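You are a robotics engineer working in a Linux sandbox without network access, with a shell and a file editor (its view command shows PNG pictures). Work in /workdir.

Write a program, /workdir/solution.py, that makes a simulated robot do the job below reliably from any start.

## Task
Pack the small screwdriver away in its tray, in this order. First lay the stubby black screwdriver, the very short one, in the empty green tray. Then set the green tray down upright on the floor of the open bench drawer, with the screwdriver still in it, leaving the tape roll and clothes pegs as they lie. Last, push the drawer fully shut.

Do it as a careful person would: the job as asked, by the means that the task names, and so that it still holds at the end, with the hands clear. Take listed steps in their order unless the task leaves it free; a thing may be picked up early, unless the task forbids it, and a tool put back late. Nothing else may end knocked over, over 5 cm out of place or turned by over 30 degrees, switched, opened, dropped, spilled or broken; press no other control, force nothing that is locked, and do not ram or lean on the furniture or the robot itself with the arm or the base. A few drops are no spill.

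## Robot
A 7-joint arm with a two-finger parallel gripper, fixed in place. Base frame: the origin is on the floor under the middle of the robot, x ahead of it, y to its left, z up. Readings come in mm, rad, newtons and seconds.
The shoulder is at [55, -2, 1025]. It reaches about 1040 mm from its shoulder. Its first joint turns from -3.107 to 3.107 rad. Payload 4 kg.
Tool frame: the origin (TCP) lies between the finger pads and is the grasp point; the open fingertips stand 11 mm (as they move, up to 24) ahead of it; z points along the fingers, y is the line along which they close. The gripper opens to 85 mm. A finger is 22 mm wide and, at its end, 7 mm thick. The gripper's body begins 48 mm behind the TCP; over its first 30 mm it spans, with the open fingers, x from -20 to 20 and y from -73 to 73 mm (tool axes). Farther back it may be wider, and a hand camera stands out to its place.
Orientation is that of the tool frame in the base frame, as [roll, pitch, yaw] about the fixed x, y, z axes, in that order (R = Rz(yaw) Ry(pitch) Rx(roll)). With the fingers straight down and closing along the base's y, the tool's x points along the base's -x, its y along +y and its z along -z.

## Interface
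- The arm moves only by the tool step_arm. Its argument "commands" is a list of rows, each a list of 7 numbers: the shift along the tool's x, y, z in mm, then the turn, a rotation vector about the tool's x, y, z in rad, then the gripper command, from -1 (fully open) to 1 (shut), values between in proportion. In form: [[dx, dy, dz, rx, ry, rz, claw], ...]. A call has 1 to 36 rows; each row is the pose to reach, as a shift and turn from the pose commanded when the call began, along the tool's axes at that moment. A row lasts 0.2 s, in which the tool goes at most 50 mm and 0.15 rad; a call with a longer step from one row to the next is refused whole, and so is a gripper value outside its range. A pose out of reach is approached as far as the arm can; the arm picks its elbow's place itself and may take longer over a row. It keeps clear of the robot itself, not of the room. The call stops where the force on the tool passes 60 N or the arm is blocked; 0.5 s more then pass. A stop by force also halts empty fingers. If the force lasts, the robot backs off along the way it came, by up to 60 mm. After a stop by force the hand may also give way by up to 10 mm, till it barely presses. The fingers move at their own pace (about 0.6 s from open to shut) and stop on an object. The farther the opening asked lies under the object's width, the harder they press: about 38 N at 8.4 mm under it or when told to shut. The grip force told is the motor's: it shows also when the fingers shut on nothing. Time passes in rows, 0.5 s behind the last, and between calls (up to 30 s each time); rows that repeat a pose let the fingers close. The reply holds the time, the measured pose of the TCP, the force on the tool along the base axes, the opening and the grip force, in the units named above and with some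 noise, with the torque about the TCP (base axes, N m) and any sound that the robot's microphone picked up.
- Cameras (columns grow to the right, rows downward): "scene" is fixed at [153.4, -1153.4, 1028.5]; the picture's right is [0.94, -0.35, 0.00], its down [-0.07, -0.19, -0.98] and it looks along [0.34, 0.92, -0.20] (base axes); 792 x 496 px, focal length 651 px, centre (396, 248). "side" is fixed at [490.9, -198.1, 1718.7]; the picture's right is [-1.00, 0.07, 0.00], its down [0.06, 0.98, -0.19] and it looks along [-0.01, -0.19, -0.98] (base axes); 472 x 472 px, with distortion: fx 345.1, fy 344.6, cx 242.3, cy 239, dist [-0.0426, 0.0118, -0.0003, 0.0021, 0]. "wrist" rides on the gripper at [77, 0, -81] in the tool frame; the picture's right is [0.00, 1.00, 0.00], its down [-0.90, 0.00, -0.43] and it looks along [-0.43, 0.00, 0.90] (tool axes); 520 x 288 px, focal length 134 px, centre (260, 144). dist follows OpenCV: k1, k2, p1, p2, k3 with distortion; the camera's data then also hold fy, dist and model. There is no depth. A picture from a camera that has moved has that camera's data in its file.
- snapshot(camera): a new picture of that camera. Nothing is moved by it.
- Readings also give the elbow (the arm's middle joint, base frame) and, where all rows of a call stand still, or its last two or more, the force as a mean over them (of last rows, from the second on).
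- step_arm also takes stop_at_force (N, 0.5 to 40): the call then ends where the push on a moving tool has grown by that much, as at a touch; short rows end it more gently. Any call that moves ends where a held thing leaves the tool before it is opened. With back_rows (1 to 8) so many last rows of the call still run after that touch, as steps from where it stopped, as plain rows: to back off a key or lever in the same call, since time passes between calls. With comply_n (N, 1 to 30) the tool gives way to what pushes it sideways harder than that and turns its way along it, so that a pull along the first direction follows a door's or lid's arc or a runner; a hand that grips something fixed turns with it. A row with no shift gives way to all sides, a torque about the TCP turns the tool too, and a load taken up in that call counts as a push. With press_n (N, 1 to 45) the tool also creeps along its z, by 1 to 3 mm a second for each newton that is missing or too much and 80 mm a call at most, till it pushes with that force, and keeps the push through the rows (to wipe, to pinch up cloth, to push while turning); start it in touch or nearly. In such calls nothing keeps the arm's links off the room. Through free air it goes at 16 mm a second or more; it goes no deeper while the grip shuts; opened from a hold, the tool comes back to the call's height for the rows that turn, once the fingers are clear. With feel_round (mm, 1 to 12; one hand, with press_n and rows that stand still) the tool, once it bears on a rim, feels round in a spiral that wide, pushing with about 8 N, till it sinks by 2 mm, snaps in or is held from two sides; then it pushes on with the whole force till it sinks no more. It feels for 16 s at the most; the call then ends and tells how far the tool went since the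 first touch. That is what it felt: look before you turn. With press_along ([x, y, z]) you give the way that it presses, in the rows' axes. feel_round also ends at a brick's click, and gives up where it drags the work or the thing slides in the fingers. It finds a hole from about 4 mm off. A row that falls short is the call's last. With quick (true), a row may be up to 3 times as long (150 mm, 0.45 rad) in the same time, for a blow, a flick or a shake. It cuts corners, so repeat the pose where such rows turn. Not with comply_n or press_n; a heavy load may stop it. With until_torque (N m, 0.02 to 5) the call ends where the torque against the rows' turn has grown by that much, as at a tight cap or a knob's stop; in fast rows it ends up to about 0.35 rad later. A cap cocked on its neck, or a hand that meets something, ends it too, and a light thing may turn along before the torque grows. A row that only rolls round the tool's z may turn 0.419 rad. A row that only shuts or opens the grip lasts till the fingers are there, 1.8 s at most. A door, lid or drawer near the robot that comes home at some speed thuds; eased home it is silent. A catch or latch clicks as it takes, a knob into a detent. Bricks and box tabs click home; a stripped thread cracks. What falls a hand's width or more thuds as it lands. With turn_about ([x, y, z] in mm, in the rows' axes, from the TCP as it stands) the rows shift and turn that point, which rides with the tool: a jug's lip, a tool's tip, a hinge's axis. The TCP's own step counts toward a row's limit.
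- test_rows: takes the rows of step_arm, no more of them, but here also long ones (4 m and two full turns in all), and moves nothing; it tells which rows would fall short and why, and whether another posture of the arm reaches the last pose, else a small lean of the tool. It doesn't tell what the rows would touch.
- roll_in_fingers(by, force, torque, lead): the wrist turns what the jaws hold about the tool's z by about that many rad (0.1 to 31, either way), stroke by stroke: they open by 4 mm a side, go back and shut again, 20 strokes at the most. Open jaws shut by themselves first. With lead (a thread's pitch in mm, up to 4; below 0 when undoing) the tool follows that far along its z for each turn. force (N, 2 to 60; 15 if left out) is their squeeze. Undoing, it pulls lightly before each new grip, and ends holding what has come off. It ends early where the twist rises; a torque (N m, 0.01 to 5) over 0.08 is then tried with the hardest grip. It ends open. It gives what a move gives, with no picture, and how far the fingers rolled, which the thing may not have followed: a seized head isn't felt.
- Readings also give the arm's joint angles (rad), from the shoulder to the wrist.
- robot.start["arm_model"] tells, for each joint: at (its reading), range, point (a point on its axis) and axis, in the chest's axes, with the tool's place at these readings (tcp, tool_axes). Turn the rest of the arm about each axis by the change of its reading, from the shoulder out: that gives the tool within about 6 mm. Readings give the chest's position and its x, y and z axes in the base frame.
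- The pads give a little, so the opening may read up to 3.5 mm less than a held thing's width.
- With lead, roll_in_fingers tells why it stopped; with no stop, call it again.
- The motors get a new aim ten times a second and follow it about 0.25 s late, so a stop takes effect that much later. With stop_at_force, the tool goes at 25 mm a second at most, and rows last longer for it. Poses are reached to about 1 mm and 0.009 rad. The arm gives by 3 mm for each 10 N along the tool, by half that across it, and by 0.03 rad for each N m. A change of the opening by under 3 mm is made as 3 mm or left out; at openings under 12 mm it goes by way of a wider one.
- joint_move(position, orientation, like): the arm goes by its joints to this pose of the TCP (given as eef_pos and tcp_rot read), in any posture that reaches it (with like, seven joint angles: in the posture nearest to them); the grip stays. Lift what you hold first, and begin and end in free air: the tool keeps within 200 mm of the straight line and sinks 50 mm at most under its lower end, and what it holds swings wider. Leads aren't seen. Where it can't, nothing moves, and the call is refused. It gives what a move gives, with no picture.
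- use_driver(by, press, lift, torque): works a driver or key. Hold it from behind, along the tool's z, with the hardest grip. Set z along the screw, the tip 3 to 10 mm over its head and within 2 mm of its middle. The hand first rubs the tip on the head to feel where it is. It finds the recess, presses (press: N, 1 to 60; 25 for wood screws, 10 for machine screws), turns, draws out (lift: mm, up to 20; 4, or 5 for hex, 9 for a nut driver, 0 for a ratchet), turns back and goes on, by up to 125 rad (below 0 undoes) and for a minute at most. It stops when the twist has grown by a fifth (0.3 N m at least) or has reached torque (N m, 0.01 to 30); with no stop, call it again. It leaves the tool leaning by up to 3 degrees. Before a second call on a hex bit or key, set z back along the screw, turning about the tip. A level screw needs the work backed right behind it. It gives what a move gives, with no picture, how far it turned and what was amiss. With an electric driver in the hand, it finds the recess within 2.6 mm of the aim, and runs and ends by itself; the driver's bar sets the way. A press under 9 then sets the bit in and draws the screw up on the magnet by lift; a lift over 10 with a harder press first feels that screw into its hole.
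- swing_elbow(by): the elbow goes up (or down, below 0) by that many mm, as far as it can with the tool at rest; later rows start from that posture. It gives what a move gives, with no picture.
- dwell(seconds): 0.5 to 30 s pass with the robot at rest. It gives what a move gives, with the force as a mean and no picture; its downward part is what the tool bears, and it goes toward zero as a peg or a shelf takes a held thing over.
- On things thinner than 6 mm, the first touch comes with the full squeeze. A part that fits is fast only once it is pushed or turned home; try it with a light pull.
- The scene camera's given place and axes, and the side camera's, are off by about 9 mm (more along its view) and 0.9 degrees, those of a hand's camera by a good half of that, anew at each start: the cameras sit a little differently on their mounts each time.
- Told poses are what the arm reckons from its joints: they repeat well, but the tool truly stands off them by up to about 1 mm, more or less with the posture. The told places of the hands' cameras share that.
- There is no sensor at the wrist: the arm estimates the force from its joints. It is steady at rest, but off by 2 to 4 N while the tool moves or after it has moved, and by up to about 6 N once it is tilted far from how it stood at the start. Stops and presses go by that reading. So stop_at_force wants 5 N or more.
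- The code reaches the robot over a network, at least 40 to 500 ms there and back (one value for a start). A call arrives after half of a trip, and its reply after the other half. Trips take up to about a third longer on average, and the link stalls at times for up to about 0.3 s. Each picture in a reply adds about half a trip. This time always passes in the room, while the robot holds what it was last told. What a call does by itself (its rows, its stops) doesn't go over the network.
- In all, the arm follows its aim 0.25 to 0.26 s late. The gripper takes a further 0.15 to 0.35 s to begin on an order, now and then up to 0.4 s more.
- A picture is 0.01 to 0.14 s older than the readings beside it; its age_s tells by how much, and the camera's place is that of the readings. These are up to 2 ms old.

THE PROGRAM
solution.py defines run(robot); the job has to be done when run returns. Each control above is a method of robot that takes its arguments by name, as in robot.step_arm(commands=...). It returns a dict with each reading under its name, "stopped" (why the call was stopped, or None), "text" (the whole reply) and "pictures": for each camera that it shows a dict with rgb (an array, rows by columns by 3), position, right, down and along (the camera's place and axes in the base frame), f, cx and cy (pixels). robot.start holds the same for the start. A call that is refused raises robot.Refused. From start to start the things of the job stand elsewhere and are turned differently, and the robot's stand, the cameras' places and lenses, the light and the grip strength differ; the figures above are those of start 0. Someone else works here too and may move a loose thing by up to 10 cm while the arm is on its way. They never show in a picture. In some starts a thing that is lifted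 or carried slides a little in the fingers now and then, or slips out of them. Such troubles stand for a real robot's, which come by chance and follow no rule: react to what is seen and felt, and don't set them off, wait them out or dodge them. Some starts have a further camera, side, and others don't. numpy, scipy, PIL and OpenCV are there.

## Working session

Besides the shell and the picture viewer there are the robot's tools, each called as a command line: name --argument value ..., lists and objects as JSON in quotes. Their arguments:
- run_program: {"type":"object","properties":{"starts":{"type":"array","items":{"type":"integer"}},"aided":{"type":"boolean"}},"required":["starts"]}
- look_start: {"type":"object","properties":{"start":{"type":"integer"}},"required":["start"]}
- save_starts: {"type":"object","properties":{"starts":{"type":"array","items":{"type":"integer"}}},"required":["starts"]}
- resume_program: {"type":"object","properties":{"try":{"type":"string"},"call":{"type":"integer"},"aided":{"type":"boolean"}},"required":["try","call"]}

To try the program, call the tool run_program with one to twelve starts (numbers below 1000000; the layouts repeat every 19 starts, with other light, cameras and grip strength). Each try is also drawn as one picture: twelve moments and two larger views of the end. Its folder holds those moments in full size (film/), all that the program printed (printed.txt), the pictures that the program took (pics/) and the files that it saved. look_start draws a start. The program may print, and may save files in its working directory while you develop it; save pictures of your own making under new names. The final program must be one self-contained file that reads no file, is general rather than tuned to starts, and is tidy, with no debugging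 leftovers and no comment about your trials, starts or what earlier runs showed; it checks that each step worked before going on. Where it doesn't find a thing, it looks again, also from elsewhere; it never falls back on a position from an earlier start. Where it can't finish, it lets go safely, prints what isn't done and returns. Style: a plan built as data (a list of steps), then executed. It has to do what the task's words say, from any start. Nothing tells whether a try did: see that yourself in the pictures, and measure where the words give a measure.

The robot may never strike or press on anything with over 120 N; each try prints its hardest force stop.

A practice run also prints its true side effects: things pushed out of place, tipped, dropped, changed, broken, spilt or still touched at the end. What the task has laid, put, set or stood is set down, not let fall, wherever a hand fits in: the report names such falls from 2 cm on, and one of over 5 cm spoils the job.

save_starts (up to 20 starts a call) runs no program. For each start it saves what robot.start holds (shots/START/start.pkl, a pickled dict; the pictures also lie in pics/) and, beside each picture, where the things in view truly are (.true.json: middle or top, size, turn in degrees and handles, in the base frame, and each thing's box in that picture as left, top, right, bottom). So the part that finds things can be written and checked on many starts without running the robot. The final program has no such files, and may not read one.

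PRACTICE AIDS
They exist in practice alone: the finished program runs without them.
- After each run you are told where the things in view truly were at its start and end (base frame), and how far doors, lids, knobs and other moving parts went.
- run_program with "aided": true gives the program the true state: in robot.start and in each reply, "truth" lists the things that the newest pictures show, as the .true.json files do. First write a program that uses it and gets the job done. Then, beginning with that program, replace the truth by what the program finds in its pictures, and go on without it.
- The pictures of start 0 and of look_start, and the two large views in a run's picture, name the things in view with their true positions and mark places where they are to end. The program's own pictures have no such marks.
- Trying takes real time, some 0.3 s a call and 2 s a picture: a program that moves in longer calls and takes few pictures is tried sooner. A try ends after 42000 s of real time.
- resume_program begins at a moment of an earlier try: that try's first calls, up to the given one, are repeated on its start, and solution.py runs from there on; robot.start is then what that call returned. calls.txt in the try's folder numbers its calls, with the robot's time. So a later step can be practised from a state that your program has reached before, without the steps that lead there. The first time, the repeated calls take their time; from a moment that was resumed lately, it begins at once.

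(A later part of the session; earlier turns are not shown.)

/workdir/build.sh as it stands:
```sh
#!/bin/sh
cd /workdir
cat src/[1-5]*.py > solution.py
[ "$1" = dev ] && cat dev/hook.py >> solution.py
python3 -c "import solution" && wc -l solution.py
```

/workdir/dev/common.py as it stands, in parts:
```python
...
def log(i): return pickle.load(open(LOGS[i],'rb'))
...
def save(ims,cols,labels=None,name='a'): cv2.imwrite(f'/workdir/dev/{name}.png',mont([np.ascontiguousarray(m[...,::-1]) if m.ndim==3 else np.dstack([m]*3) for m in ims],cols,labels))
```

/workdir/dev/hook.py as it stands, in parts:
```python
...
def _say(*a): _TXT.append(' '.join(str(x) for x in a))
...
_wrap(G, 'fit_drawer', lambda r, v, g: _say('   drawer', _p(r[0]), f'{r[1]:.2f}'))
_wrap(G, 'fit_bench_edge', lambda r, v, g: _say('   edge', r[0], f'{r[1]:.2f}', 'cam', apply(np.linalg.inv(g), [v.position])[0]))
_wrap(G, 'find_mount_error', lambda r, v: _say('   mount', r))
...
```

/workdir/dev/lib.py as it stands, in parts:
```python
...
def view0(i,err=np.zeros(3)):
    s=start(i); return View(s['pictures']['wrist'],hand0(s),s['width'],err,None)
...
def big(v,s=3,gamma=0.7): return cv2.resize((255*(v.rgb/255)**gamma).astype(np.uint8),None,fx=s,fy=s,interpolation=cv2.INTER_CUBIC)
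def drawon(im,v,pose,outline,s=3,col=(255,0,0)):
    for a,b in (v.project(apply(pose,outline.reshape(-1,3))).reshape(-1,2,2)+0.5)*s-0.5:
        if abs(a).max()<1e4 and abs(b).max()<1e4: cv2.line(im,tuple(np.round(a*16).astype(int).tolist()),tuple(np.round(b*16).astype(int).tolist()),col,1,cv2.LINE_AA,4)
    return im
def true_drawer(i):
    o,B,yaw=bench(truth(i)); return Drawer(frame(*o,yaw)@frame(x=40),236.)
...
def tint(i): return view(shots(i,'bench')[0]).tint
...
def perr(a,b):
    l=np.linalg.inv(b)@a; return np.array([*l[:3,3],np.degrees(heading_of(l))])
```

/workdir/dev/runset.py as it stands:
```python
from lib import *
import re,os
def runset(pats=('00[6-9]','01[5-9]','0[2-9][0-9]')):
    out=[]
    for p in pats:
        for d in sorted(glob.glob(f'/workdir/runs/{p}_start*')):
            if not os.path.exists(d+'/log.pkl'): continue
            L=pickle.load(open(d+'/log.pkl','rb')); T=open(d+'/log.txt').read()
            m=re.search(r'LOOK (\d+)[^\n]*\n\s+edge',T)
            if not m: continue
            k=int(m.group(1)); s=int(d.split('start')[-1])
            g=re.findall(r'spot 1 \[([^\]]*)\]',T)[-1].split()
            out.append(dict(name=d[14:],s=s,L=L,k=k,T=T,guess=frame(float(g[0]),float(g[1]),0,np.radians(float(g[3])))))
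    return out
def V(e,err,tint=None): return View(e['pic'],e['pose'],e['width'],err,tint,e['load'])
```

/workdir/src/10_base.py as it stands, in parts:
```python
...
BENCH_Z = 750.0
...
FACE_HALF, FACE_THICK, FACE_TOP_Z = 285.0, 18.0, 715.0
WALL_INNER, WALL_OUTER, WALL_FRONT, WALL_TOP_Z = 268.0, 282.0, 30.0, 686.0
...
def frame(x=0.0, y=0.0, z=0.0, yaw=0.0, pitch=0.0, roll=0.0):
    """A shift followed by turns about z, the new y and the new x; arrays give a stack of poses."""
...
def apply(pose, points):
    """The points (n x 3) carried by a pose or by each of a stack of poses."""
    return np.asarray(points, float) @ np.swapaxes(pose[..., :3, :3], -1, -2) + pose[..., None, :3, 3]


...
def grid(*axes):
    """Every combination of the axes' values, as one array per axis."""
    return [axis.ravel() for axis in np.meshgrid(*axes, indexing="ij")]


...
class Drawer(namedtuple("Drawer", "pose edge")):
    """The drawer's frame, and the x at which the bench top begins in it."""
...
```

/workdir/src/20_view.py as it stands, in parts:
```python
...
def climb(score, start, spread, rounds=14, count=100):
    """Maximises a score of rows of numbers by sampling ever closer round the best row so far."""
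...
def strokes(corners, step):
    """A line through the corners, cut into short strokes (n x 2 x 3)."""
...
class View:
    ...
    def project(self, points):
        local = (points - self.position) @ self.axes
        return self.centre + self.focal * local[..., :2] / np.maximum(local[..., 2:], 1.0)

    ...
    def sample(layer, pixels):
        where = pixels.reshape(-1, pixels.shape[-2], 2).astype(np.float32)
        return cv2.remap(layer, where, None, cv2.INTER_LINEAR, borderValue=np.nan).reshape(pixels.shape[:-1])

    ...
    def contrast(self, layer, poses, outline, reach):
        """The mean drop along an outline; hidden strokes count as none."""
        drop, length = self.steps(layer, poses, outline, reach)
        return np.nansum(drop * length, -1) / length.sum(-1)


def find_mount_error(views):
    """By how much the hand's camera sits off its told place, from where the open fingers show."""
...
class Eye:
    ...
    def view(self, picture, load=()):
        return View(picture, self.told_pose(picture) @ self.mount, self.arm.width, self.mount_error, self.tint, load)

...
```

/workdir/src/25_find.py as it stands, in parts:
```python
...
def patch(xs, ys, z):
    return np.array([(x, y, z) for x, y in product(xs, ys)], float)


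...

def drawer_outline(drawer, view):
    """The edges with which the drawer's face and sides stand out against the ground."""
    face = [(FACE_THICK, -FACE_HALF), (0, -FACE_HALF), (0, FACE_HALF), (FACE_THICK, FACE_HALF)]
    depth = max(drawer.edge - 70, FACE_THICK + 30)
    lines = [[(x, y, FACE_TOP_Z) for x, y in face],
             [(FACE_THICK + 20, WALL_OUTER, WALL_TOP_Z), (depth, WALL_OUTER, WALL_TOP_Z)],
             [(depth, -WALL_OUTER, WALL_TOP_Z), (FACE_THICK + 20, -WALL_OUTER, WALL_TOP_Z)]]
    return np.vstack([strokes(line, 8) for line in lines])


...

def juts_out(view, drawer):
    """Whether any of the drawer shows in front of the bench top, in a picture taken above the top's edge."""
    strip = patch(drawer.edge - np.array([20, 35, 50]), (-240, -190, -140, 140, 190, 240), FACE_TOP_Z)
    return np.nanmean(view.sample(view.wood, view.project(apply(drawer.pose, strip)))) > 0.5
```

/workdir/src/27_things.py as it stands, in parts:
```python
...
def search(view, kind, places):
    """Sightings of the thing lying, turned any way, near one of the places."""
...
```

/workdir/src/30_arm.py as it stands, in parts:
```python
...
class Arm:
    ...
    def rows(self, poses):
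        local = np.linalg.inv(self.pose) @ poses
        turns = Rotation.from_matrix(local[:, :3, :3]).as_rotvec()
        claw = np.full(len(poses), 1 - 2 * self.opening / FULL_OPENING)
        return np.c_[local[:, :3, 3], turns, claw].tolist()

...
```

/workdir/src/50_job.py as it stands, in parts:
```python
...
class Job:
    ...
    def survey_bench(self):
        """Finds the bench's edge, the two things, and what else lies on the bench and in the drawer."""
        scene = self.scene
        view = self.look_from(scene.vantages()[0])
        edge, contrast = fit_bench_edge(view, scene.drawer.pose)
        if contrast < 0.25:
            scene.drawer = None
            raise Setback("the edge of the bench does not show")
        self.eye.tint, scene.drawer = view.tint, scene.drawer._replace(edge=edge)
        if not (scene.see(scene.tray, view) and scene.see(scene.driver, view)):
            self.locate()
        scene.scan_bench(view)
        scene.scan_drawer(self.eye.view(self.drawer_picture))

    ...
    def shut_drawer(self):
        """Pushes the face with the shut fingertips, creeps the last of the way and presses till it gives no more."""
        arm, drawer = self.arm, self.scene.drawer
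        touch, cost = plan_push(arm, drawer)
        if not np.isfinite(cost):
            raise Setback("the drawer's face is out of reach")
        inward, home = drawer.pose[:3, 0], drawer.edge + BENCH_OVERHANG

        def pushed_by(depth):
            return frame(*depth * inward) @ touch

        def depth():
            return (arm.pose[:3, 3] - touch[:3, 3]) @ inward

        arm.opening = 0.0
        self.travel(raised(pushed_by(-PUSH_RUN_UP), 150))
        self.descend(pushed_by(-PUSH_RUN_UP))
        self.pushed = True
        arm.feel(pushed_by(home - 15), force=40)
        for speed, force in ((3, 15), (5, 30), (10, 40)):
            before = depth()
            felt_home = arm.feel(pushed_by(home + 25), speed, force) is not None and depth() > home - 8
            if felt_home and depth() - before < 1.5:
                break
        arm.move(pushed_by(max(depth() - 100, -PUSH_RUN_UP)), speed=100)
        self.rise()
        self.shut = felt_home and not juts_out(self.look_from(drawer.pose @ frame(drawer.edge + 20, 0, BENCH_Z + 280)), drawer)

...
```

```bash
cd /workdir/dev && cat > t_dr3.py <<'E'
from runset import *
ims=[];lab=[]
for r in runset():
    if r['s'] not in (1055,20,45,56,22,47): continue
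    L,k=r['L'],r['k']; err=L[k]['err']; tr=true_drawer(r['s']%19)
    vd=V(L[k-1],err)
    if r['s'] in (1055,56):
      for y in (-130,130):
        P=apply(tr.pose,patch(np.arange(-20,40,4),[y],715)); px=vd.project(P)
        rgb=np.stack([vd.sample(vd.rgb[...,c].copy(),px[None])[0] for c in range(3)],-1); l=np.log(rgb+6)
        print(r['name'],y); print(np.c_[np.arange(-20,40,4),rgb.round(),100*(l[:,0]-l[:,1]-vd.tint[0]),100*(l[:,1]-l[:,2]-vd.tint[1]),vd.sample(vd.wood,px[None])[0]])
    c=vd.project(apply(tr.pose,[(60,0,715)]))[0].astype(int)
    im=drawon(big(vd,gamma=1),vd,tr.pose,drawer_outline(tr,vd)); w=cv2.resize((np.nan_to_num(vd.wood,nan=.5)*255).astype(np.uint8),None,fx=3,fy=3)
    sl=np.s_[3*c[1]-130:3*c[1]+130,3*c[0]-360:3*c[0]+360]
    ims+=[im[sl],w[sl]]; lab+=[r['name'],'']
save(ims,2,lab)
E
python3 t_dr3.py
```

```text
009_start56 -130
[[-20.  232.  239.  235.  -15.9 -23.9   0. ]
 [-16.  234.  240.  237.  -15.6 -23.9   0. ]
 [-12.  233.  242.  236.  -16.2 -23.5   0. ]
 [ -8.  235.  242.  238.  -15.8 -23.8   0. ]
 [ -4.  235.  239.  231.  -14.6 -22.1   0. ]
 [  0.  233.  228.  209.  -10.9 -16.8   0.2]
 [  4.  250.  241.  209.   -9.1 -11.4   0.4]
 [  8.  255.  249.  212.  -10.5  -9.6   0.3]
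 [ 12.  255.  249.  208.  -10.5  -8.2   0.3]
 [ 16.  237.  219.  181.   -5.   -7.3   0.7]
 [ 20.  125.  106.   76.    2.3   5.8   1. ]
 [ 24.  128.  113.   89.   -1.5  -2.5   1. ]
 [ 28.  159.  141.  112.   -1.2  -3.6   1. ]
 [ 32.  141.  120.   88.    2.6   3.6   1. ]
 [ 36.  143.  127.  103.   -1.6  -5.2   0.9]]
009_start56 130
[[-20.  151.  145.  121.   -8.7  -8.4   0.4]
 [-16.  151.  144.  121.   -8.2  -8.9   0.4]
 [-12.  147.  140.  118.   -8.5  -8.7   0.4]
 [ -8.  146.  139.  117.   -8.3  -9.3   0.4]
 [ -4.  148.  140.  115.   -7.1  -7.3   0.6]
 [  0.  166.  149.  119.   -2.4  -3.6   0.9]
 [  4.  188.  164.  126.    0.5  -0.1   1. ]
 [  8.  191.  164.  123.    1.6   1.9   1. ]
 [ 12.  205.  180.  135.   -0.    2.1   1. ]
 [ 16.  192.  167.  127.    0.5   1.2   1. ]
 [ 20.  115.   96.   65.    4.5  11.2   1. ]
 [ 24.   89.   75.   53.    3.8   5.5   1. ]
 [ 28.  126.  107.   84.    2.7  -3.    1. ]
 [ 32.  119.   99.   69.    5.2   7.4   1. ]
 [ 36.  124.  105.   77.    3.    3.8   1. ]]
016_start1055 -130
[[-20.  240.  228.  203.  -16.9 -24.3   0. ]
 [-16.  238.  226.  200.  -16.6 -24.1   0. ]
 [-12.  238.  226.  200.  -16.6 -23.8   0. ]
 [ -8.  243.  229.  202.  -16.1 -23.2   0. ]
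 [ -4.  245.  224.  191.  -13.3 -20.    0. ]
 [  0.  252.  232.  189.  -13.4 -15.5   0. ]
 [  4.  255.  246.  193.  -18.2 -11.9   0. ]
 [  8.  255.  249.  194.  -19.3 -11.3   0. ]
 [ 12.  251.  233.  182.  -14.5 -11.8   0.1]
 [ 16.  186.  157.  114.   -5.2  -5.6   0.6]
 [ 20.  113.   86.   55.    4.4   5.    1. ]
 [ 24.  144.  116.   86.   -1.5  -7.5   1. ]
 [ 28.  157.  125.   90.    0.1  -3.7   1. ]
 [ 32.  140.  109.   73.    1.8   2.    1. ]
 [ 36.  139.  110.   81.    0.4  -6.8   1. ]]
016_start1055 130
[[-20.  148.  142.  125.  -17.3 -23.7   nan]
 [-16.  140.  135.  118.  -18.  -22.8   nan]
 [-12.  136.  131.  114.  -18.2 -22.5   nan]
 [ -8.  136.  130.  113.  -16.9 -22.1   nan]
 [ -4.  136.  118.   93.   -8.4 -12.6   nan]
 [  0.  187.  154.  113.   -2.5  -6.4   0.8]
 [  4.  222.  182.  130.   -2.3  -3.6   0.9]
 [  8.  225.  181.  127.   -0.4  -1.6   1. ]
 [ 12.  239.  194.  140.   -1.3  -3.9   1. ]
 [ 16.  209.  170.  118.   -1.6  -1.2   1. ]
 [ 20.  129.  100.   60.    3.1  11.9   1. ]
 [ 24.   95.   70.   42.    6.9  10.3   1. ]
 [ 28.  110.   84.   58.    2.8  -0.8   1. ]
 [ 32.  111.   84.   52.    4.5   7.8   1. ]
 [ 36.  116.   89.   58.    2.5   5.    1. ]]
```

View /workdir/dev/a.png

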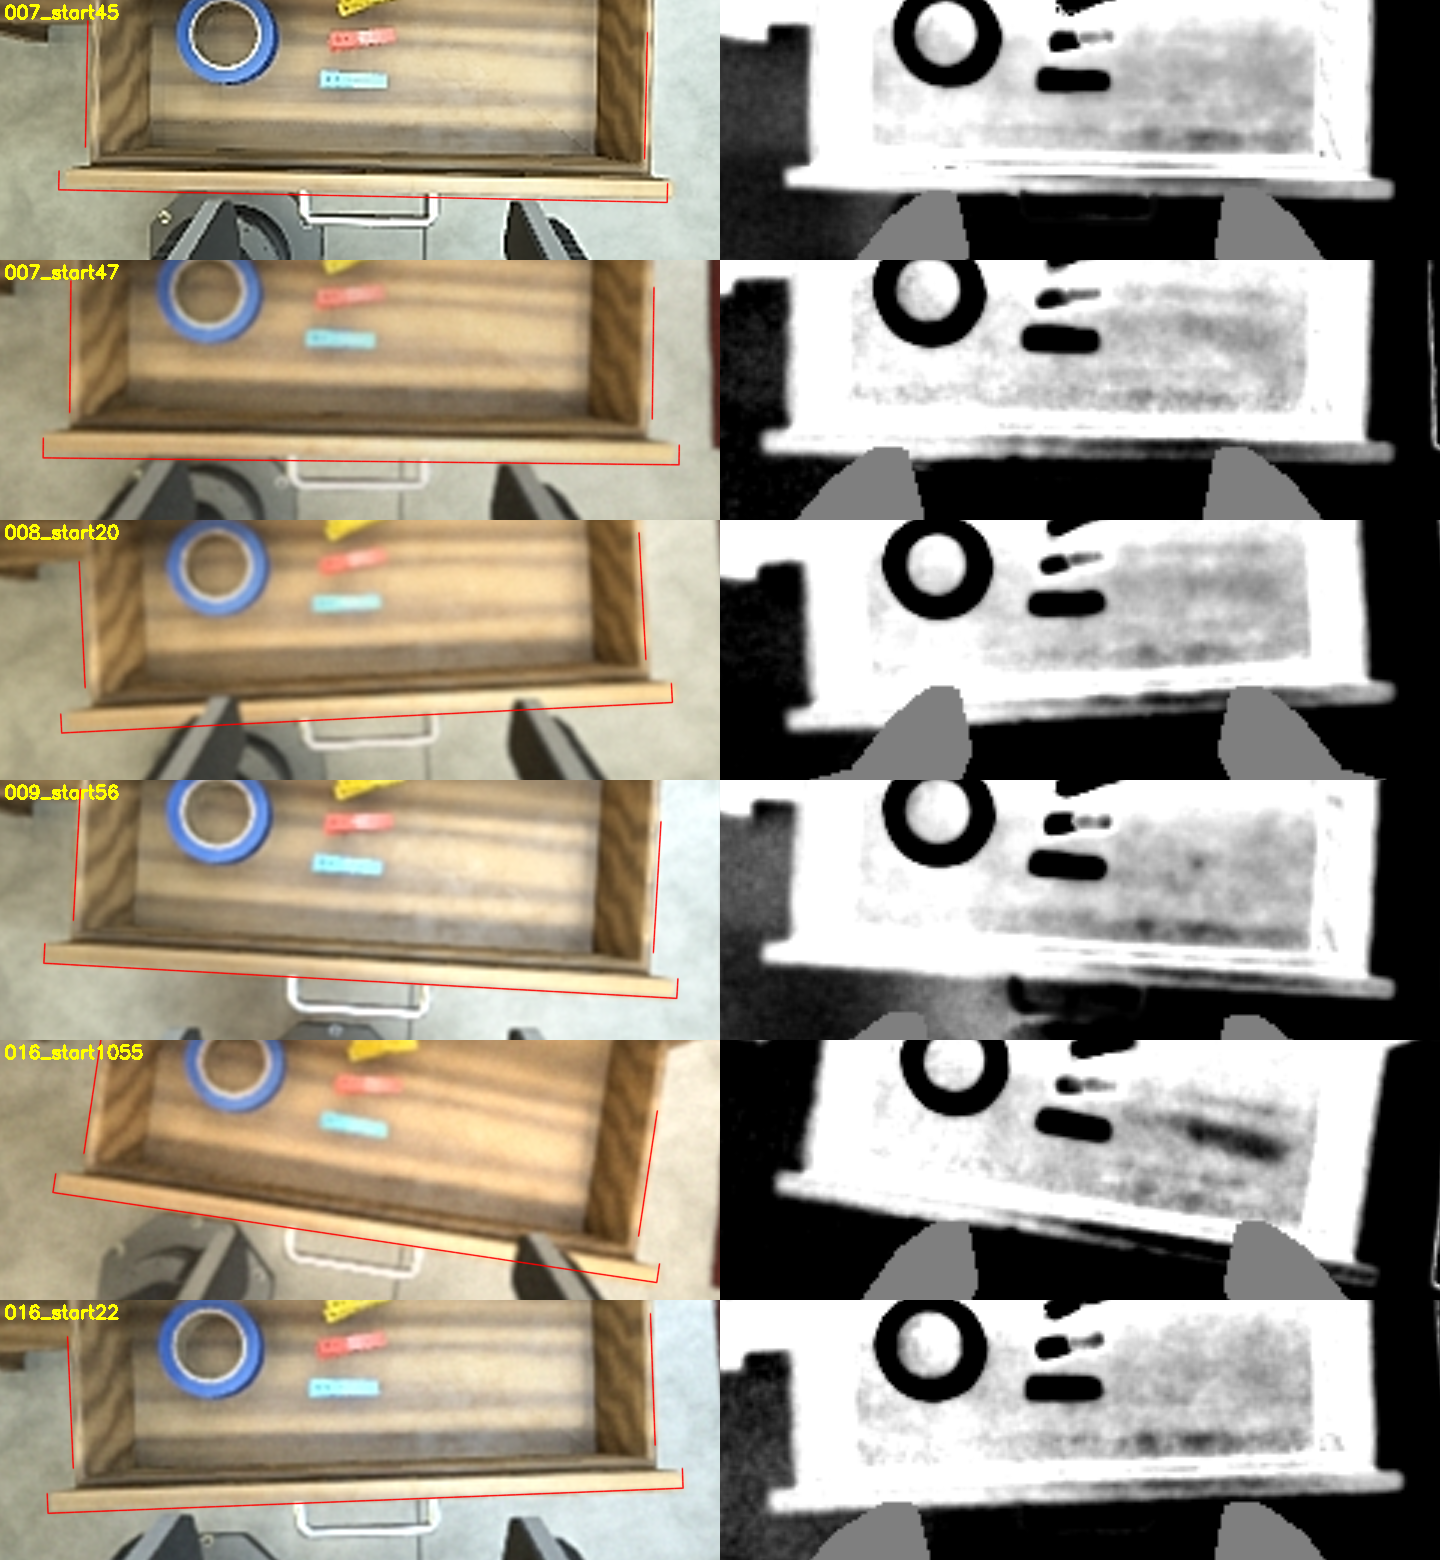

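```bash
cd /workdir && python3 - <<'E'
p='src/25_find.py'; s=open(p).read()
a=s.index('def drawer_outline'); b=s.index('def juts_out')
s=s[:a]+'''def drawer_outline(drawer):
    """The edges with which the drawer's face and sides stand out against the ground."""
    face = [(FACE_THICK, -FACE_HALF), (0, -FACE_HALF), (0, FACE_HALF), (FACE_THICK, FACE_HALF)]
    depth = max(drawer.edge - 70, FACE_THICK + 30)
    lines = [[(x, y, FACE_TOP_Z) for x, y in face],
             [(FACE_THICK + 20, WALL_OUTER, WALL_TOP_Z), (depth, WALL_OUTER, WALL_TOP_Z)],
             [(depth, -WALL_OUTER, WALL_TOP_Z), (FACE_THICK + 20, -WALL_OUTER, WALL_TOP_Z)]]
    return np.vstack([strokes(line, 8) for line in lines])


def fit_drawer(view, guess):
    """The drawer's frame, from its wooden outline and the shade behind its face; and how clearly these show."""
    pose, outline, wood = guess.pose, drawer_outline(guess), cv2.GaussianBlur(view.wood, (0, 0), 0.7)
    shade = strokes([(FACE_THICK, y, FACE_TOP_Z) for y in (-WALL_INNER, WALL_INNER)], 8)
    for reach, spread in ((9.0, 20.0), (4.0, 8.0), (1.5, 3.0)):
        def score(rows):
            poses = pose @ frame(rows[:, 0], rows[:, 1], 0, rows[:, 2])
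            return 0.6 * view.contrast(wood, poses, outline, reach) + 0.4 * view.contrast(view.dark, poses, shade, min(reach, 3))

        row, value = climb(score, np.zeros(3), (spread, spread, spread / 280))
        pose = pose @ frame(*row[:2], 0, row[2])
    return pose, value


def fit_bench_edge(view, pose):
    """The drawer set square to the bench top's edge, from a picture taken above the top; and how clearly the edge shows."""
    outline = np.vstack([strokes([(0, first, BENCH_Z), (0, last, BENCH_Z)], 8) for first, last in ((-360, -300), (300, 560))])
    edges, turns = grid(np.arange(40, 400, 1.0), np.radians(np.arange(-4, 4.1, 0.25)))
    values = view.contrast(cv2.GaussianBlur(view.wood, (0, 0), 0.7), pose @ frame(yaw=turns) @ frame(x=edges), outline, 1.5)
    best = values.argmax()
    return Drawer(pose @ frame(yaw=turns[best]), edges[best]), values[best]


'''+s[b:]
open(p,'w').write(s)
E
cat > dev/t_dr2.py <<'E'
from runset import *
E1=[];E2=[]
for r in runset():
    L,k=r['L'],r['k']; err=L[k]['err']; tr=true_drawer(r['s']%19)
    vd,vb=V(L[k-1],err),V(L[k],err)
    t=time.time(); pose,c=fit_drawer(vd,Drawer(r['guess'],236.)); d,c2=fit_bench_edge(vb,pose)
    e1,e2=perr(pose,tr.pose),perr(d.pose,tr.pose); home=[perr(d.pose@frame(d.edge,y),tr.pose)[0]-236 for y in (-120,120)]
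    E1.append(e1);E2.append([*e2,*home])
    print(r['name'],e1.round(1),round(c,2),'|',e2[3].round(1),d.edge,round(c2,2),np.round(home,1),round(time.time()-t,2))
print(np.mean(E1,0),np.std(E1,0),np.abs(E1).max(0)); print(np.mean(E2,0),np.std(E2,0),np.abs(E2).max(0))
E
cd dev && python3 t_dr2.py
```

```text
006_start0 [-0.   0.6  0.   0.7] 0.71 | 0.5 235.0 0.7 [-0. -2.] 0.25
006_start11 [ 4.4 -0.6  0.  -0.2] 0.76 | -0.5 234.0 0.61 [1.3 3.4] 0.22
006_start2 [ 0.2  1.4  0.  -0.3] 0.74 | -0.5 234.0 0.76 [-2.9 -0.8] 0.24
007_start39 [ 2.8  1.6  0.  -0.1] 0.63 | -0.4 233.0 0.67 [-0.9  0.5] 0.24
007_start41 [1.1 1.7 0.  0.3] 0.6 | 0.0 235.0 0.64 [0.2 0.1] 0.27
007_start42 [-2.4 -5.7  0.  -0.5] 0.81 | -0.8 235.0 0.64 [-5.1 -1.9] 0.26
007_start43 [ 0.3  2.3  0.  -0.2] 0.66 | -0.2 234.0 0.63 [-2.2 -1.2] 0.25
007_start44 [ 1.4  3.6  0.  -0.4] 0.72 | -0.4 234.0 0.69 [-1.3  0.2] 0.25
007_start45 [ 2.7 -4.2  0.   0.1] 0.8 | -0.2 234.0 0.61 [0.3 1. ] 0.27
007_start46 [ 1.1  0.4  0.  -0. ] 0.71 | -0.3 234.0 0.7 [-1.4 -0.3] 0.24
007_start47 [ 3.5  3.8  0.  -0.4] 0.62 | -0.7 233.0 0.67 [-0.9  1.9] 0.26
008_start20 [ 1.5 -2.6  0.  -0. ] 0.49 | -0.3 234.0 0.69 [-1.1  0. ] 0.26
008_start29 [-0.5 -0.4  0.  -0.4] 0.79 | -0.7 234.0 0.62 [-4. -1.] 0.26
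008_start31 [ 0.3  3.4  0.  -0.2] 0.75 | -0.4 233.0 0.66 [-3.5 -1.8] 0.25
008_start32 [ 2.2 -0.3  0.   0.2] 0.93 | 0.2 235.0 0.69 [1.7 0.7] 0.25
008_start33 [ 4.6 -0.2  0.  -0.3] 0.67 | -0.3 233.0 0.61 [0.8 2.3] 0.26
009_start48 [-2.9  0.8  0.   0.1] 0.69 | -0.1 234.0 0.72 [-5.2 -4.6] 0.26
009_start50 [ 1.7  1.6  0.  -0.2] 0.64 | -0.5 234.0 0.71 [-1.3  0.6] 0.25
009_start53 [-2.2 -0.2  0.  -0.1] 0.78 | -0.4 235.0 0.63 [-4.  -2.4] 0.26
009_start54 [ 0.2 -2.3  0.   0.1] 0.75 | 0.4 236.0 0.76 [ 1.  -0.5] 0.25
009_start56 [-0.1  4.   0.  -0.1] 0.63 | -0.3 234.0 0.55 [-2.9 -1.4] 0.25
015_start1012 [ 0.3  4.5  0.  -0.5] 0.81 | -0.5 234.0 0.71 [-2.8 -0.7] 0.26
015_start1025 [-4.9  1.8  0.   0.1] 0.83 | 0.1 237.0 0.71 [-3.8 -4. ] 0.29
015_start1053 [ 2.8  1.5  0.  -0.5] 0.71 | -0.7 233.0 0.67 [-1.7  1.4] 0.29
015_start14 [ 2.2 -5.8  0.  -0.2] 0.69 | -0.5 234.0 0.64 [-0.8  1.2] 0.34
015_start25 [ 0.9  5.6  0.  -0.2] 0.7 | -0.4 234.0 0.62 [-2.  -0.2] 0.26
015_start55 [ 1.7 -0.2  0.   0.5] 0.8 | 0.5 235.0 0.69 [ 1.7 -0.4] 0.26
016_start1020 [1.1 0.7 0.  0.2] 0.81 | 0.2 235.0 0.69 [ 0.6 -0.4] 0.25
016_start1047 [ 0.5  4.   0.  -0.2] 0.79 | -0.2 237.0 0.76 [1.2 1.9] 0.26
016_start1054 [ 0.5  2.3  0.  -0.5] 0.86 | -0.7 234.0 0.67 [-3.   0.1] 0.33
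016_start1055 [-1.2  0.9  0.  -0.5] 0.5 | -0.8 234.0 0.71 [-4.9 -1.6] 0.27
016_start13 [-2.7  1.8  0.   0.3] 0.65 | 0.1 234.0 0.62 [-4.6 -4.8] 0.28
016_start22 [-0.6 -0.2  0.  -0.4] 0.68 | -0.6 234.0 0.63 [-3.9 -1.3] 0.29
[ 0.6  0.8  0.  -0.1] [2.1 2.6 0.  0.3] [4.9 5.8 0.  0.7]
[ 0.6  0.8  0.  -0.3 -1.7 -0.5] [2.1 2.6 0.  0.4 2.1 1.8] [4.9 5.8 0.  0.8 5.2 4.8]
```

```bash
cd /workdir && python3 - <<'E'
p='src/50_job.py'; s=open(p).read()
s=s.replace("        edge, contrast = fit_bench_edge(view, scene.drawer.pose)\n","        drawer, contrast = fit_bench_edge(view, scene.drawer.pose)\n")
s=s.replace("self.eye.tint, scene.drawer = view.tint, scene.drawer._replace(edge=edge)","self.eye.tint, scene.drawer = view.tint, drawer")
s=s.replace("depth() > home - 8","depth() > home - 12")
open(p,'w').write(s)
p='dev/hook.py'; s=open(p).read()
s=s.replace("_say('   edge', r[0], ","_say('   edge', r[0].edge, ")
open(p,'w').write(s)
E
./build.sh dev
python3 - <<'E'
import glob,re,numpy as np
for f in sorted(glob.glob('/workdir/runs/0[01][56789]_*/log.txt')):
    T=open(f).read()
    if 'plan_push' not in T: continue
    T=T[T.index('plan_push'):]
    L=[l for l in T.split('\n') if 'stop_at_force' in l][1:6]
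    print(f[14:-8],[ (round(float(np.linalg.norm(eval(re.search(r'F (\[[^\]]*\])',l).group(1))[:2]))), re.search(r"force': (\d+)",l).group(1)+('S' if 'stopped' in l else '')) for l in L])
E
```

```text
1313 solution.py
006_start0 [(10, '40'), (11, '40'), (2, '15S'), (2, '30S')]
006_start11 [(15, '40'), (15, '40'), (3, '15S'), (3, '30S')]
006_start2 [(11, '40'), (11, '40'), (3, '15S'), (3, '30S')]
007_start39 [(12, '40'), (11, '40'), (4, '15S'), (3, '30S')]
007_start41 [(12, '40'), (12, '40'), (3, '15S'), (2, '30S')]
007_start42 [(17, '40'), (18, '40'), (1, '15S'), (2, '30S')]
007_start43 [(10, '40'), (12, '40'), (3, '15S'), (3, '30S')]
007_start44 [(14, '40'), (14, '40'), (2, '15S'), (5, '30S')]
007_start45 [(13, '40'), (13, '40'), (2, '15S'), (3, '30S')]
007_start46 [(13, '40'), (14, '40'), (2, '15S'), (3, '30S')]
007_start47 [(17, '40'), (15, '40'), (2, '15S'), (2, '30S')]
008_start20 [(11, '40'), (10, '40'), (3, '15S'), (2, '30S')]
008_start29 [(16, '40'), (16, '40'), (27, '15'), (4, '15S'), (6, '30S')]
008_start31 [(18, '40'), (16, '40'), (29, '15'), (5, '15S'), (5, '30S')]
008_start32 [(12, '40'), (12, '40'), (2, '15S'), (3, '30S')]
008_start33 [(16, '40'), (16, '40'), (2, '15S'), (2, '30S')]
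009_start48 [(16, '40'), (15, '40'), (22, '15'), (5, '15S'), (7, '30S')]
009_start50 [(16, '40'), (17, '40'), (3, '15S'), (3, '30S')]
009_start53 [(11, '40'), (11, '40'), (24, '15'), (2, '15S'), (2, '30S')]
009_start54 [(16, '40'), (14, '40'), (26, '15'), (2, '15S'), (3, '30S')]
009_start56 [(8, '40'), (8, '40'), (14, '15'), (2, '15S'), (5, '30S')]
015_start1012 [(19, '40'), (19, '40'), (30, '15'), (3, '15S'), (4, '30S')]
015_start1025 [(14, '40'), (13, '40'), (21, '15'), (1, '15S'), (2, '30S')]
015_start1053 [(15, '40'), (16, '40'), (2, '15S'), (2, '30S')]
015_start14 [(11, '40'), (10, '40'), (5, '15S'), (1, '30S')]
015_start25 [(9, '40'), (11, '40'), (20, '15'), (2, '15S'), (1, '30S')]
015_start55 [(17, '40'), (18, '40'), (6, '15S'), (5, '30S')]
016_start1020 [(16, '40'), (16, '40'), (2, '15S'), (2, '30S')]
016_start1047 [(17, '40'), (17, '40'), (5, '15S'), (4, '30S')]
016_start1054 [(14, '40'), (15, '40'), (1, '15S'), (1, '30S')]
016_start1055 [(12, '40'), (40, '40'), (4, '15S'), (3, '30S'), (4, '40S')]
016_start13 [(15, '40'), (14, '40'), (18, '15'), (4, '15S'), (6, '30S')]
016_start22 [(10, '40'), (11, '40'), (22, '15'), (3, '15S'), (3, '30S')]
```

save_starts --starts '[1060,1061,1062,1063,1064,1065,1066,1067,1068,1069,1070,1071,1072,1073,1074,1075,1076,1077,1078,1079]'

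```text
shots/1060: start.pkl, pics/000_scene.true.json, pics/000_wrist.true.json, pics/000_side.true.json
shots/1061: start.pkl, pics/000_scene.true.json, pics/000_wrist.true.json, pics/000_side.true.json
shots/1062: start.pkl, pics/000_scene.true.json, pics/000_wrist.true.json, pics/000_side.true.json
shots/1063: start.pkl, pics/000_scene.true.json, pics/000_wrist.true.json, pics/000_side.true.json
shots/1064: start.pkl, pics/000_scene.true.json, pics/000_wrist.true.json, pics/000_side.true.json
shots/1065: start.pkl, pics/000_scene.true.json, pics/000_wrist.true.json, pics/000_side.true.json
shots/1066: start.pkl, pics/000_scene.true.json, pics/000_wrist.true.json, pics/000_side.true.json
shots/1067: start.pkl, pics/000_scene.true.json, pics/000_wrist.true.json, pics/000_side.true.json
shots/1068: start.pkl, pics/000_scene.true.json, pics/000_wrist.true.json, pics/000_side.true.json
shots/1069: start.pkl, pics/000_scene.true.json, pics/000_wrist.true.json, pics/000_side.true.json
shots/1070: start.pkl, pics/000_scene.true.json, pics/000_wrist.true.json, pics/000_side.true.json
shots/1071: start.pkl, pics/000_scene.true.json, pics/000_wrist.true.json, pics/000_side.true.json
shots/1072: start.pkl, pics/000_scene.true.json, pics/000_wrist.true.json, pics/000_side.true.json
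shots/1073: start.pkl, pics/000_scene.true.json, pics/000_wrist.true.json, pics/000_side.true.json
shots/1074: start.pkl, pics/000_scene.true.json, pics/000_wrist.true.json, pics/000_side.true.json
shots/1075: start.pkl, pics/000_scene.true.json, pics/000_wrist.true.json, pics/000_side.true.json
shots/1076: start.pkl, pics/000_scene.true.json, pics/000_wrist.true.json, pics/000_side.true.json
shots/1077: start.pkl, pics/000_scene.true.json, pics/000_wrist.true.json, pics/000_side.true.json
shots/1078: start.pkl, pics/000_scene.true.json, pics/000_wrist.true.json, pics/000_side.true.json
shots/1079: start.pkl, pics/000_scene.true.json, pics/000_wrist.true.json, pics/000_side.true.json
```

save_starts --starts '[1080,1081,1082,1083,1084,1085,1086,1087,1088,1089,1090,1091,1092,1093,1094,1095,1096,1097,1098,1099]'

```text
shots/1080: start.pkl, pics/000_scene.true.json, pics/000_wrist.true.json, pics/000_side.true.json
shots/1081: start.pkl, pics/000_scene.true.json, pics/000_wrist.true.json, pics/000_side.true.json
shots/1082: start.pkl, pics/000_scene.true.json, pics/000_wrist.true.json, pics/000_side.true.json
shots/1083: start.pkl, pics/000_scene.true.json, pics/000_wrist.true.json, pics/000_side.true.json
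shots/1084: start.pkl, pics/000_scene.true.json, pics/000_wrist.true.json, pics/000_side.true.json
shots/1085: start.pkl, pics/000_scene.true.json, pics/000_wrist.true.json, pics/000_side.true.json
shots/1086: start.pkl, pics/000_scene.true.json, pics/000_wrist.true.json, pics/000_side.true.json
shots/1087: start.pkl, pics/000_scene.true.json, pics/000_wrist.true.json, pics/000_side.true.json
shots/1088: start.pkl, pics/000_scene.true.json, pics/000_wrist.true.json, pics/000_side.true.json
shots/1089: start.pkl, pics/000_scene.true.json, pics/000_wrist.true.json, pics/000_side.true.json
shots/1090: start.pkl, pics/000_scene.true.json, pics/000_wrist.true.json, pics/000_side.true.json
shots/1091: start.pkl, pics/000_scene.true.json, pics/000_wrist.true.json, pics/000_side.true.json
shots/1092: start.pkl, pics/000_scene.true.json, pics/000_wrist.true.json, pics/000_side.true.json
shots/1093: start.pkl, pics/000_scene.true.json, pics/000_wrist.true.json, pics/000_side.true.json
shots/1094: start.pkl, pics/000_scene.true.json, pics/000_wrist.true.json, pics/000_side.true.json
shots/1095: start.pkl, pics/000_scene.true.json, pics/000_wrist.true.json, pics/000_side.true.json
shots/1096: start.pkl, pics/000_scene.true.json, pics/000_wrist.true.json, pics/000_side.true.json
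shots/1097: start.pkl, pics/000_scene.true.json, pics/000_wrist.true.json, pics/000_side.true.json
shots/1098: start.pkl, pics/000_scene.true.json, pics/000_wrist.true.json, pics/000_side.true.json
shots/1099: start.pkl, pics/000_scene.true.json, pics/000_wrist.true.json, pics/000_side.true.json
```

save_starts --starts '[1100,1101,1102,1103,1104,1105,1106,1107,1108,1109,1110,1111,1112,1113,1114,1115,1116,1117,1118,1119]'

```text
shots/1100: start.pkl, pics/000_scene.true.json, pics/000_wrist.true.json, pics/000_side.true.json
shots/1101: start.pkl, pics/000_scene.true.json, pics/000_wrist.true.json, pics/000_side.true.json
shots/1102: start.pkl, pics/000_scene.true.json, pics/000_wrist.true.json, pics/000_side.true.json
shots/1103: start.pkl, pics/000_scene.true.json, pics/000_wrist.true.json, pics/000_side.true.json
shots/1104: start.pkl, pics/000_scene.true.json, pics/000_wrist.true.json, pics/000_side.true.json
shots/1105: start.pkl, pics/000_scene.true.json, pics/000_wrist.true.json, pics/000_side.true.json
shots/1106: start.pkl, pics/000_scene.true.json, pics/000_wrist.true.json, pics/000_side.true.json
shots/1107: start.pkl, pics/000_scene.true.json, pics/000_wrist.true.json, pics/000_side.true.json
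shots/1108: start.pkl, pics/000_scene.true.json, pics/000_wrist.true.json, pics/000_side.true.json
shots/1109: start.pkl, pics/000_scene.true.json, pics/000_wrist.true.json, pics/000_side.true.json
shots/1110: start.pkl, pics/000_scene.true.json, pics/000_wrist.true.json, pics/000_side.true.json
shots/1111: start.pkl, pics/000_scene.true.json, pics/000_wrist.true.json, pics/000_side.true.json
shots/1112: start.pkl, pics/000_scene.true.json, pics/000_wrist.true.json, pics/000_side.true.json
shots/1113: start.pkl, pics/000_scene.true.json, pics/000_wrist.true.json, pics/000_side.true.json
shots/1114: start.pkl, pics/000_scene.true.json, pics/000_wrist.true.json, pics/000_side.true.json
shots/1115: start.pkl, pics/000_scene.true.json, pics/000_wrist.true.json, pics/000_side.true.json
shots/1116: start.pkl, pics/000_scene.true.json, pics/000_wrist.true.json, pics/000_side.true.json
shots/1117: start.pkl, pics/000_scene.true.json, pics/000_wrist.true.json, pics/000_side.true.json
shots/1118: start.pkl, pics/000_scene.true.json, pics/000_wrist.true.json, pics/000_side.true.json
shots/1119: start.pkl, pics/000_scene.true.json, pics/000_wrist.true.json, pics/000_side.true.json
```

```bash
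cd /workdir/dev && cat > t_light.py <<'E'
from lib import *
S=sorted(int(d.split('/')[-1]) for d in glob.glob('/workdir/shots/*'))
R=[]
for i in S:
    v=view0(i); rgb=v.rgb; ok=~v.hidden
    g=rgb.mean(-1); w=(np.nan_to_num(v.wood)>0.7)
    hp=g-cv2.medianBlur(g.astype(np.float32),5)
    noise=np.median(np.abs(hp[ok])); 
    gr=np.hypot(cv2.Sobel(g,cv2.CV_32F,1,0),cv2.Sobel(g,cv2.CV_32F,0,1)); gb=cv2.GaussianBlur(g,(0,0),2); grb=np.hypot(cv2.Sobel(gb,cv2.CV_32F,1,0),cv2.Sobel(gb,cv2.CV_32F,0,1))
    sharp=np.percentile(gr,99.5)/np.percentile(grb,99.5)
    hand=np.log(rgb[255:285,235:285].mean((0,1))+6)
    m=find_mount_error([v])
    R.append([i,100*v.tint[0],100*v.tint[1],g[ok].mean(),100*(rgb.max(-1)[ok]>=254).mean(),noise,sharp,100*(hand[0]-hand[1]),100*(hand[1]-hand[2]),np.linalg.norm(m),np.median(g[w]) if w.any() else 0])
R=np.array(R); names='tintR tintY mean clip noise sharp castR castY mount woodlum'.split()
for k,n in enumerate(names,1):
    o=np.argsort(R[:,k]); f=lambda j:f'{int(R[j,0])}:{R[j,k]:.1f}'
    print(n,'low',*map(f,o[:5]),'| med',np.median(R[:,k]).round(1),'| high',*map(f,o[-5:]),'| 1055:',R[R[:,0]==1055,k].round(1))
E
python3 t_light.py
```

```text
tintR low 1104:4.9 1001:7.8 1097:8.1 1006:9.3 1035:9.8 | med 15.3 | high 1117:22.9 1030:23.6 1023:23.9 1038:25.6 1024:26.3 | 1055: [22.2]
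tintY low 1052:19.2 1102:19.5 1097:22.1 28:23.2 1088:23.7 | med 31.0 | high 1072:38.2 1112:38.6 1105:38.6 19:42.3 1013:44.0 | 1055: [37.9]
mean low 1064:87.7 1102:87.9 1020:89.2 25:89.3 1032:91.6 | med 114.4 | high 1011:153.9 24:153.9 1117:156.6 22:160.4 37:177.7 | 1055: [145.5]
clip low 4:0.0 14:0.0 12:0.0 30:0.0 26:0.0 | med 0.1 | high 1074:2.2 1011:2.3 22:6.1 1117:7.4 37:13.6 | 1055: [0.8]
noise low 1:0.7 1004:0.7 1035:0.7 1040:0.7 1102:0.7 | med 1.0 | high 1073:2.0 1018:2.0 17:2.0 1027:2.0 1002:2.0 | 1055: [1.3]
sharp low 1061:1.8 1028:1.9 1035:1.9 1030:1.9 1015:2.0 | med 2.6 | high 32:3.3 1054:3.3 1058:3.3 1085:3.5 1045:3.5 | 1055: [2.]
castR low 1094:-14.1 1037:-8.5 1113:-7.9 11:-7.9 1004:-7.3 | med 5.8 | high 1071:52.0 28:59.3 1104:64.7 1027:71.5 1005:73.8 | 1055: [7.9]
castY low 1094:-2.8 1104:0.0 1005:1.4 11:1.4 1037:1.6 | med 20.6 | high 1084:41.1 1020:41.8 20:42.6 13:42.8 9:44.3 | 1055: [22.3]
mount low 1024:0.8 1060:1.0 1102:1.3 1026:1.4 1117:2.0 | med 6.4 | high 1053:16.3 1036:16.9 1089:17.9 1058:20.9 1031:21.5 | 1055: [12.]
woodlum low 6:76.3 1013:76.3 1050:77.7 1105:79.3 4:81.0 | med 103.3 | high 1014:140.7 22:141.7 28:141.7 1115:147.0 37:164.7 | 1055: [130.]
```

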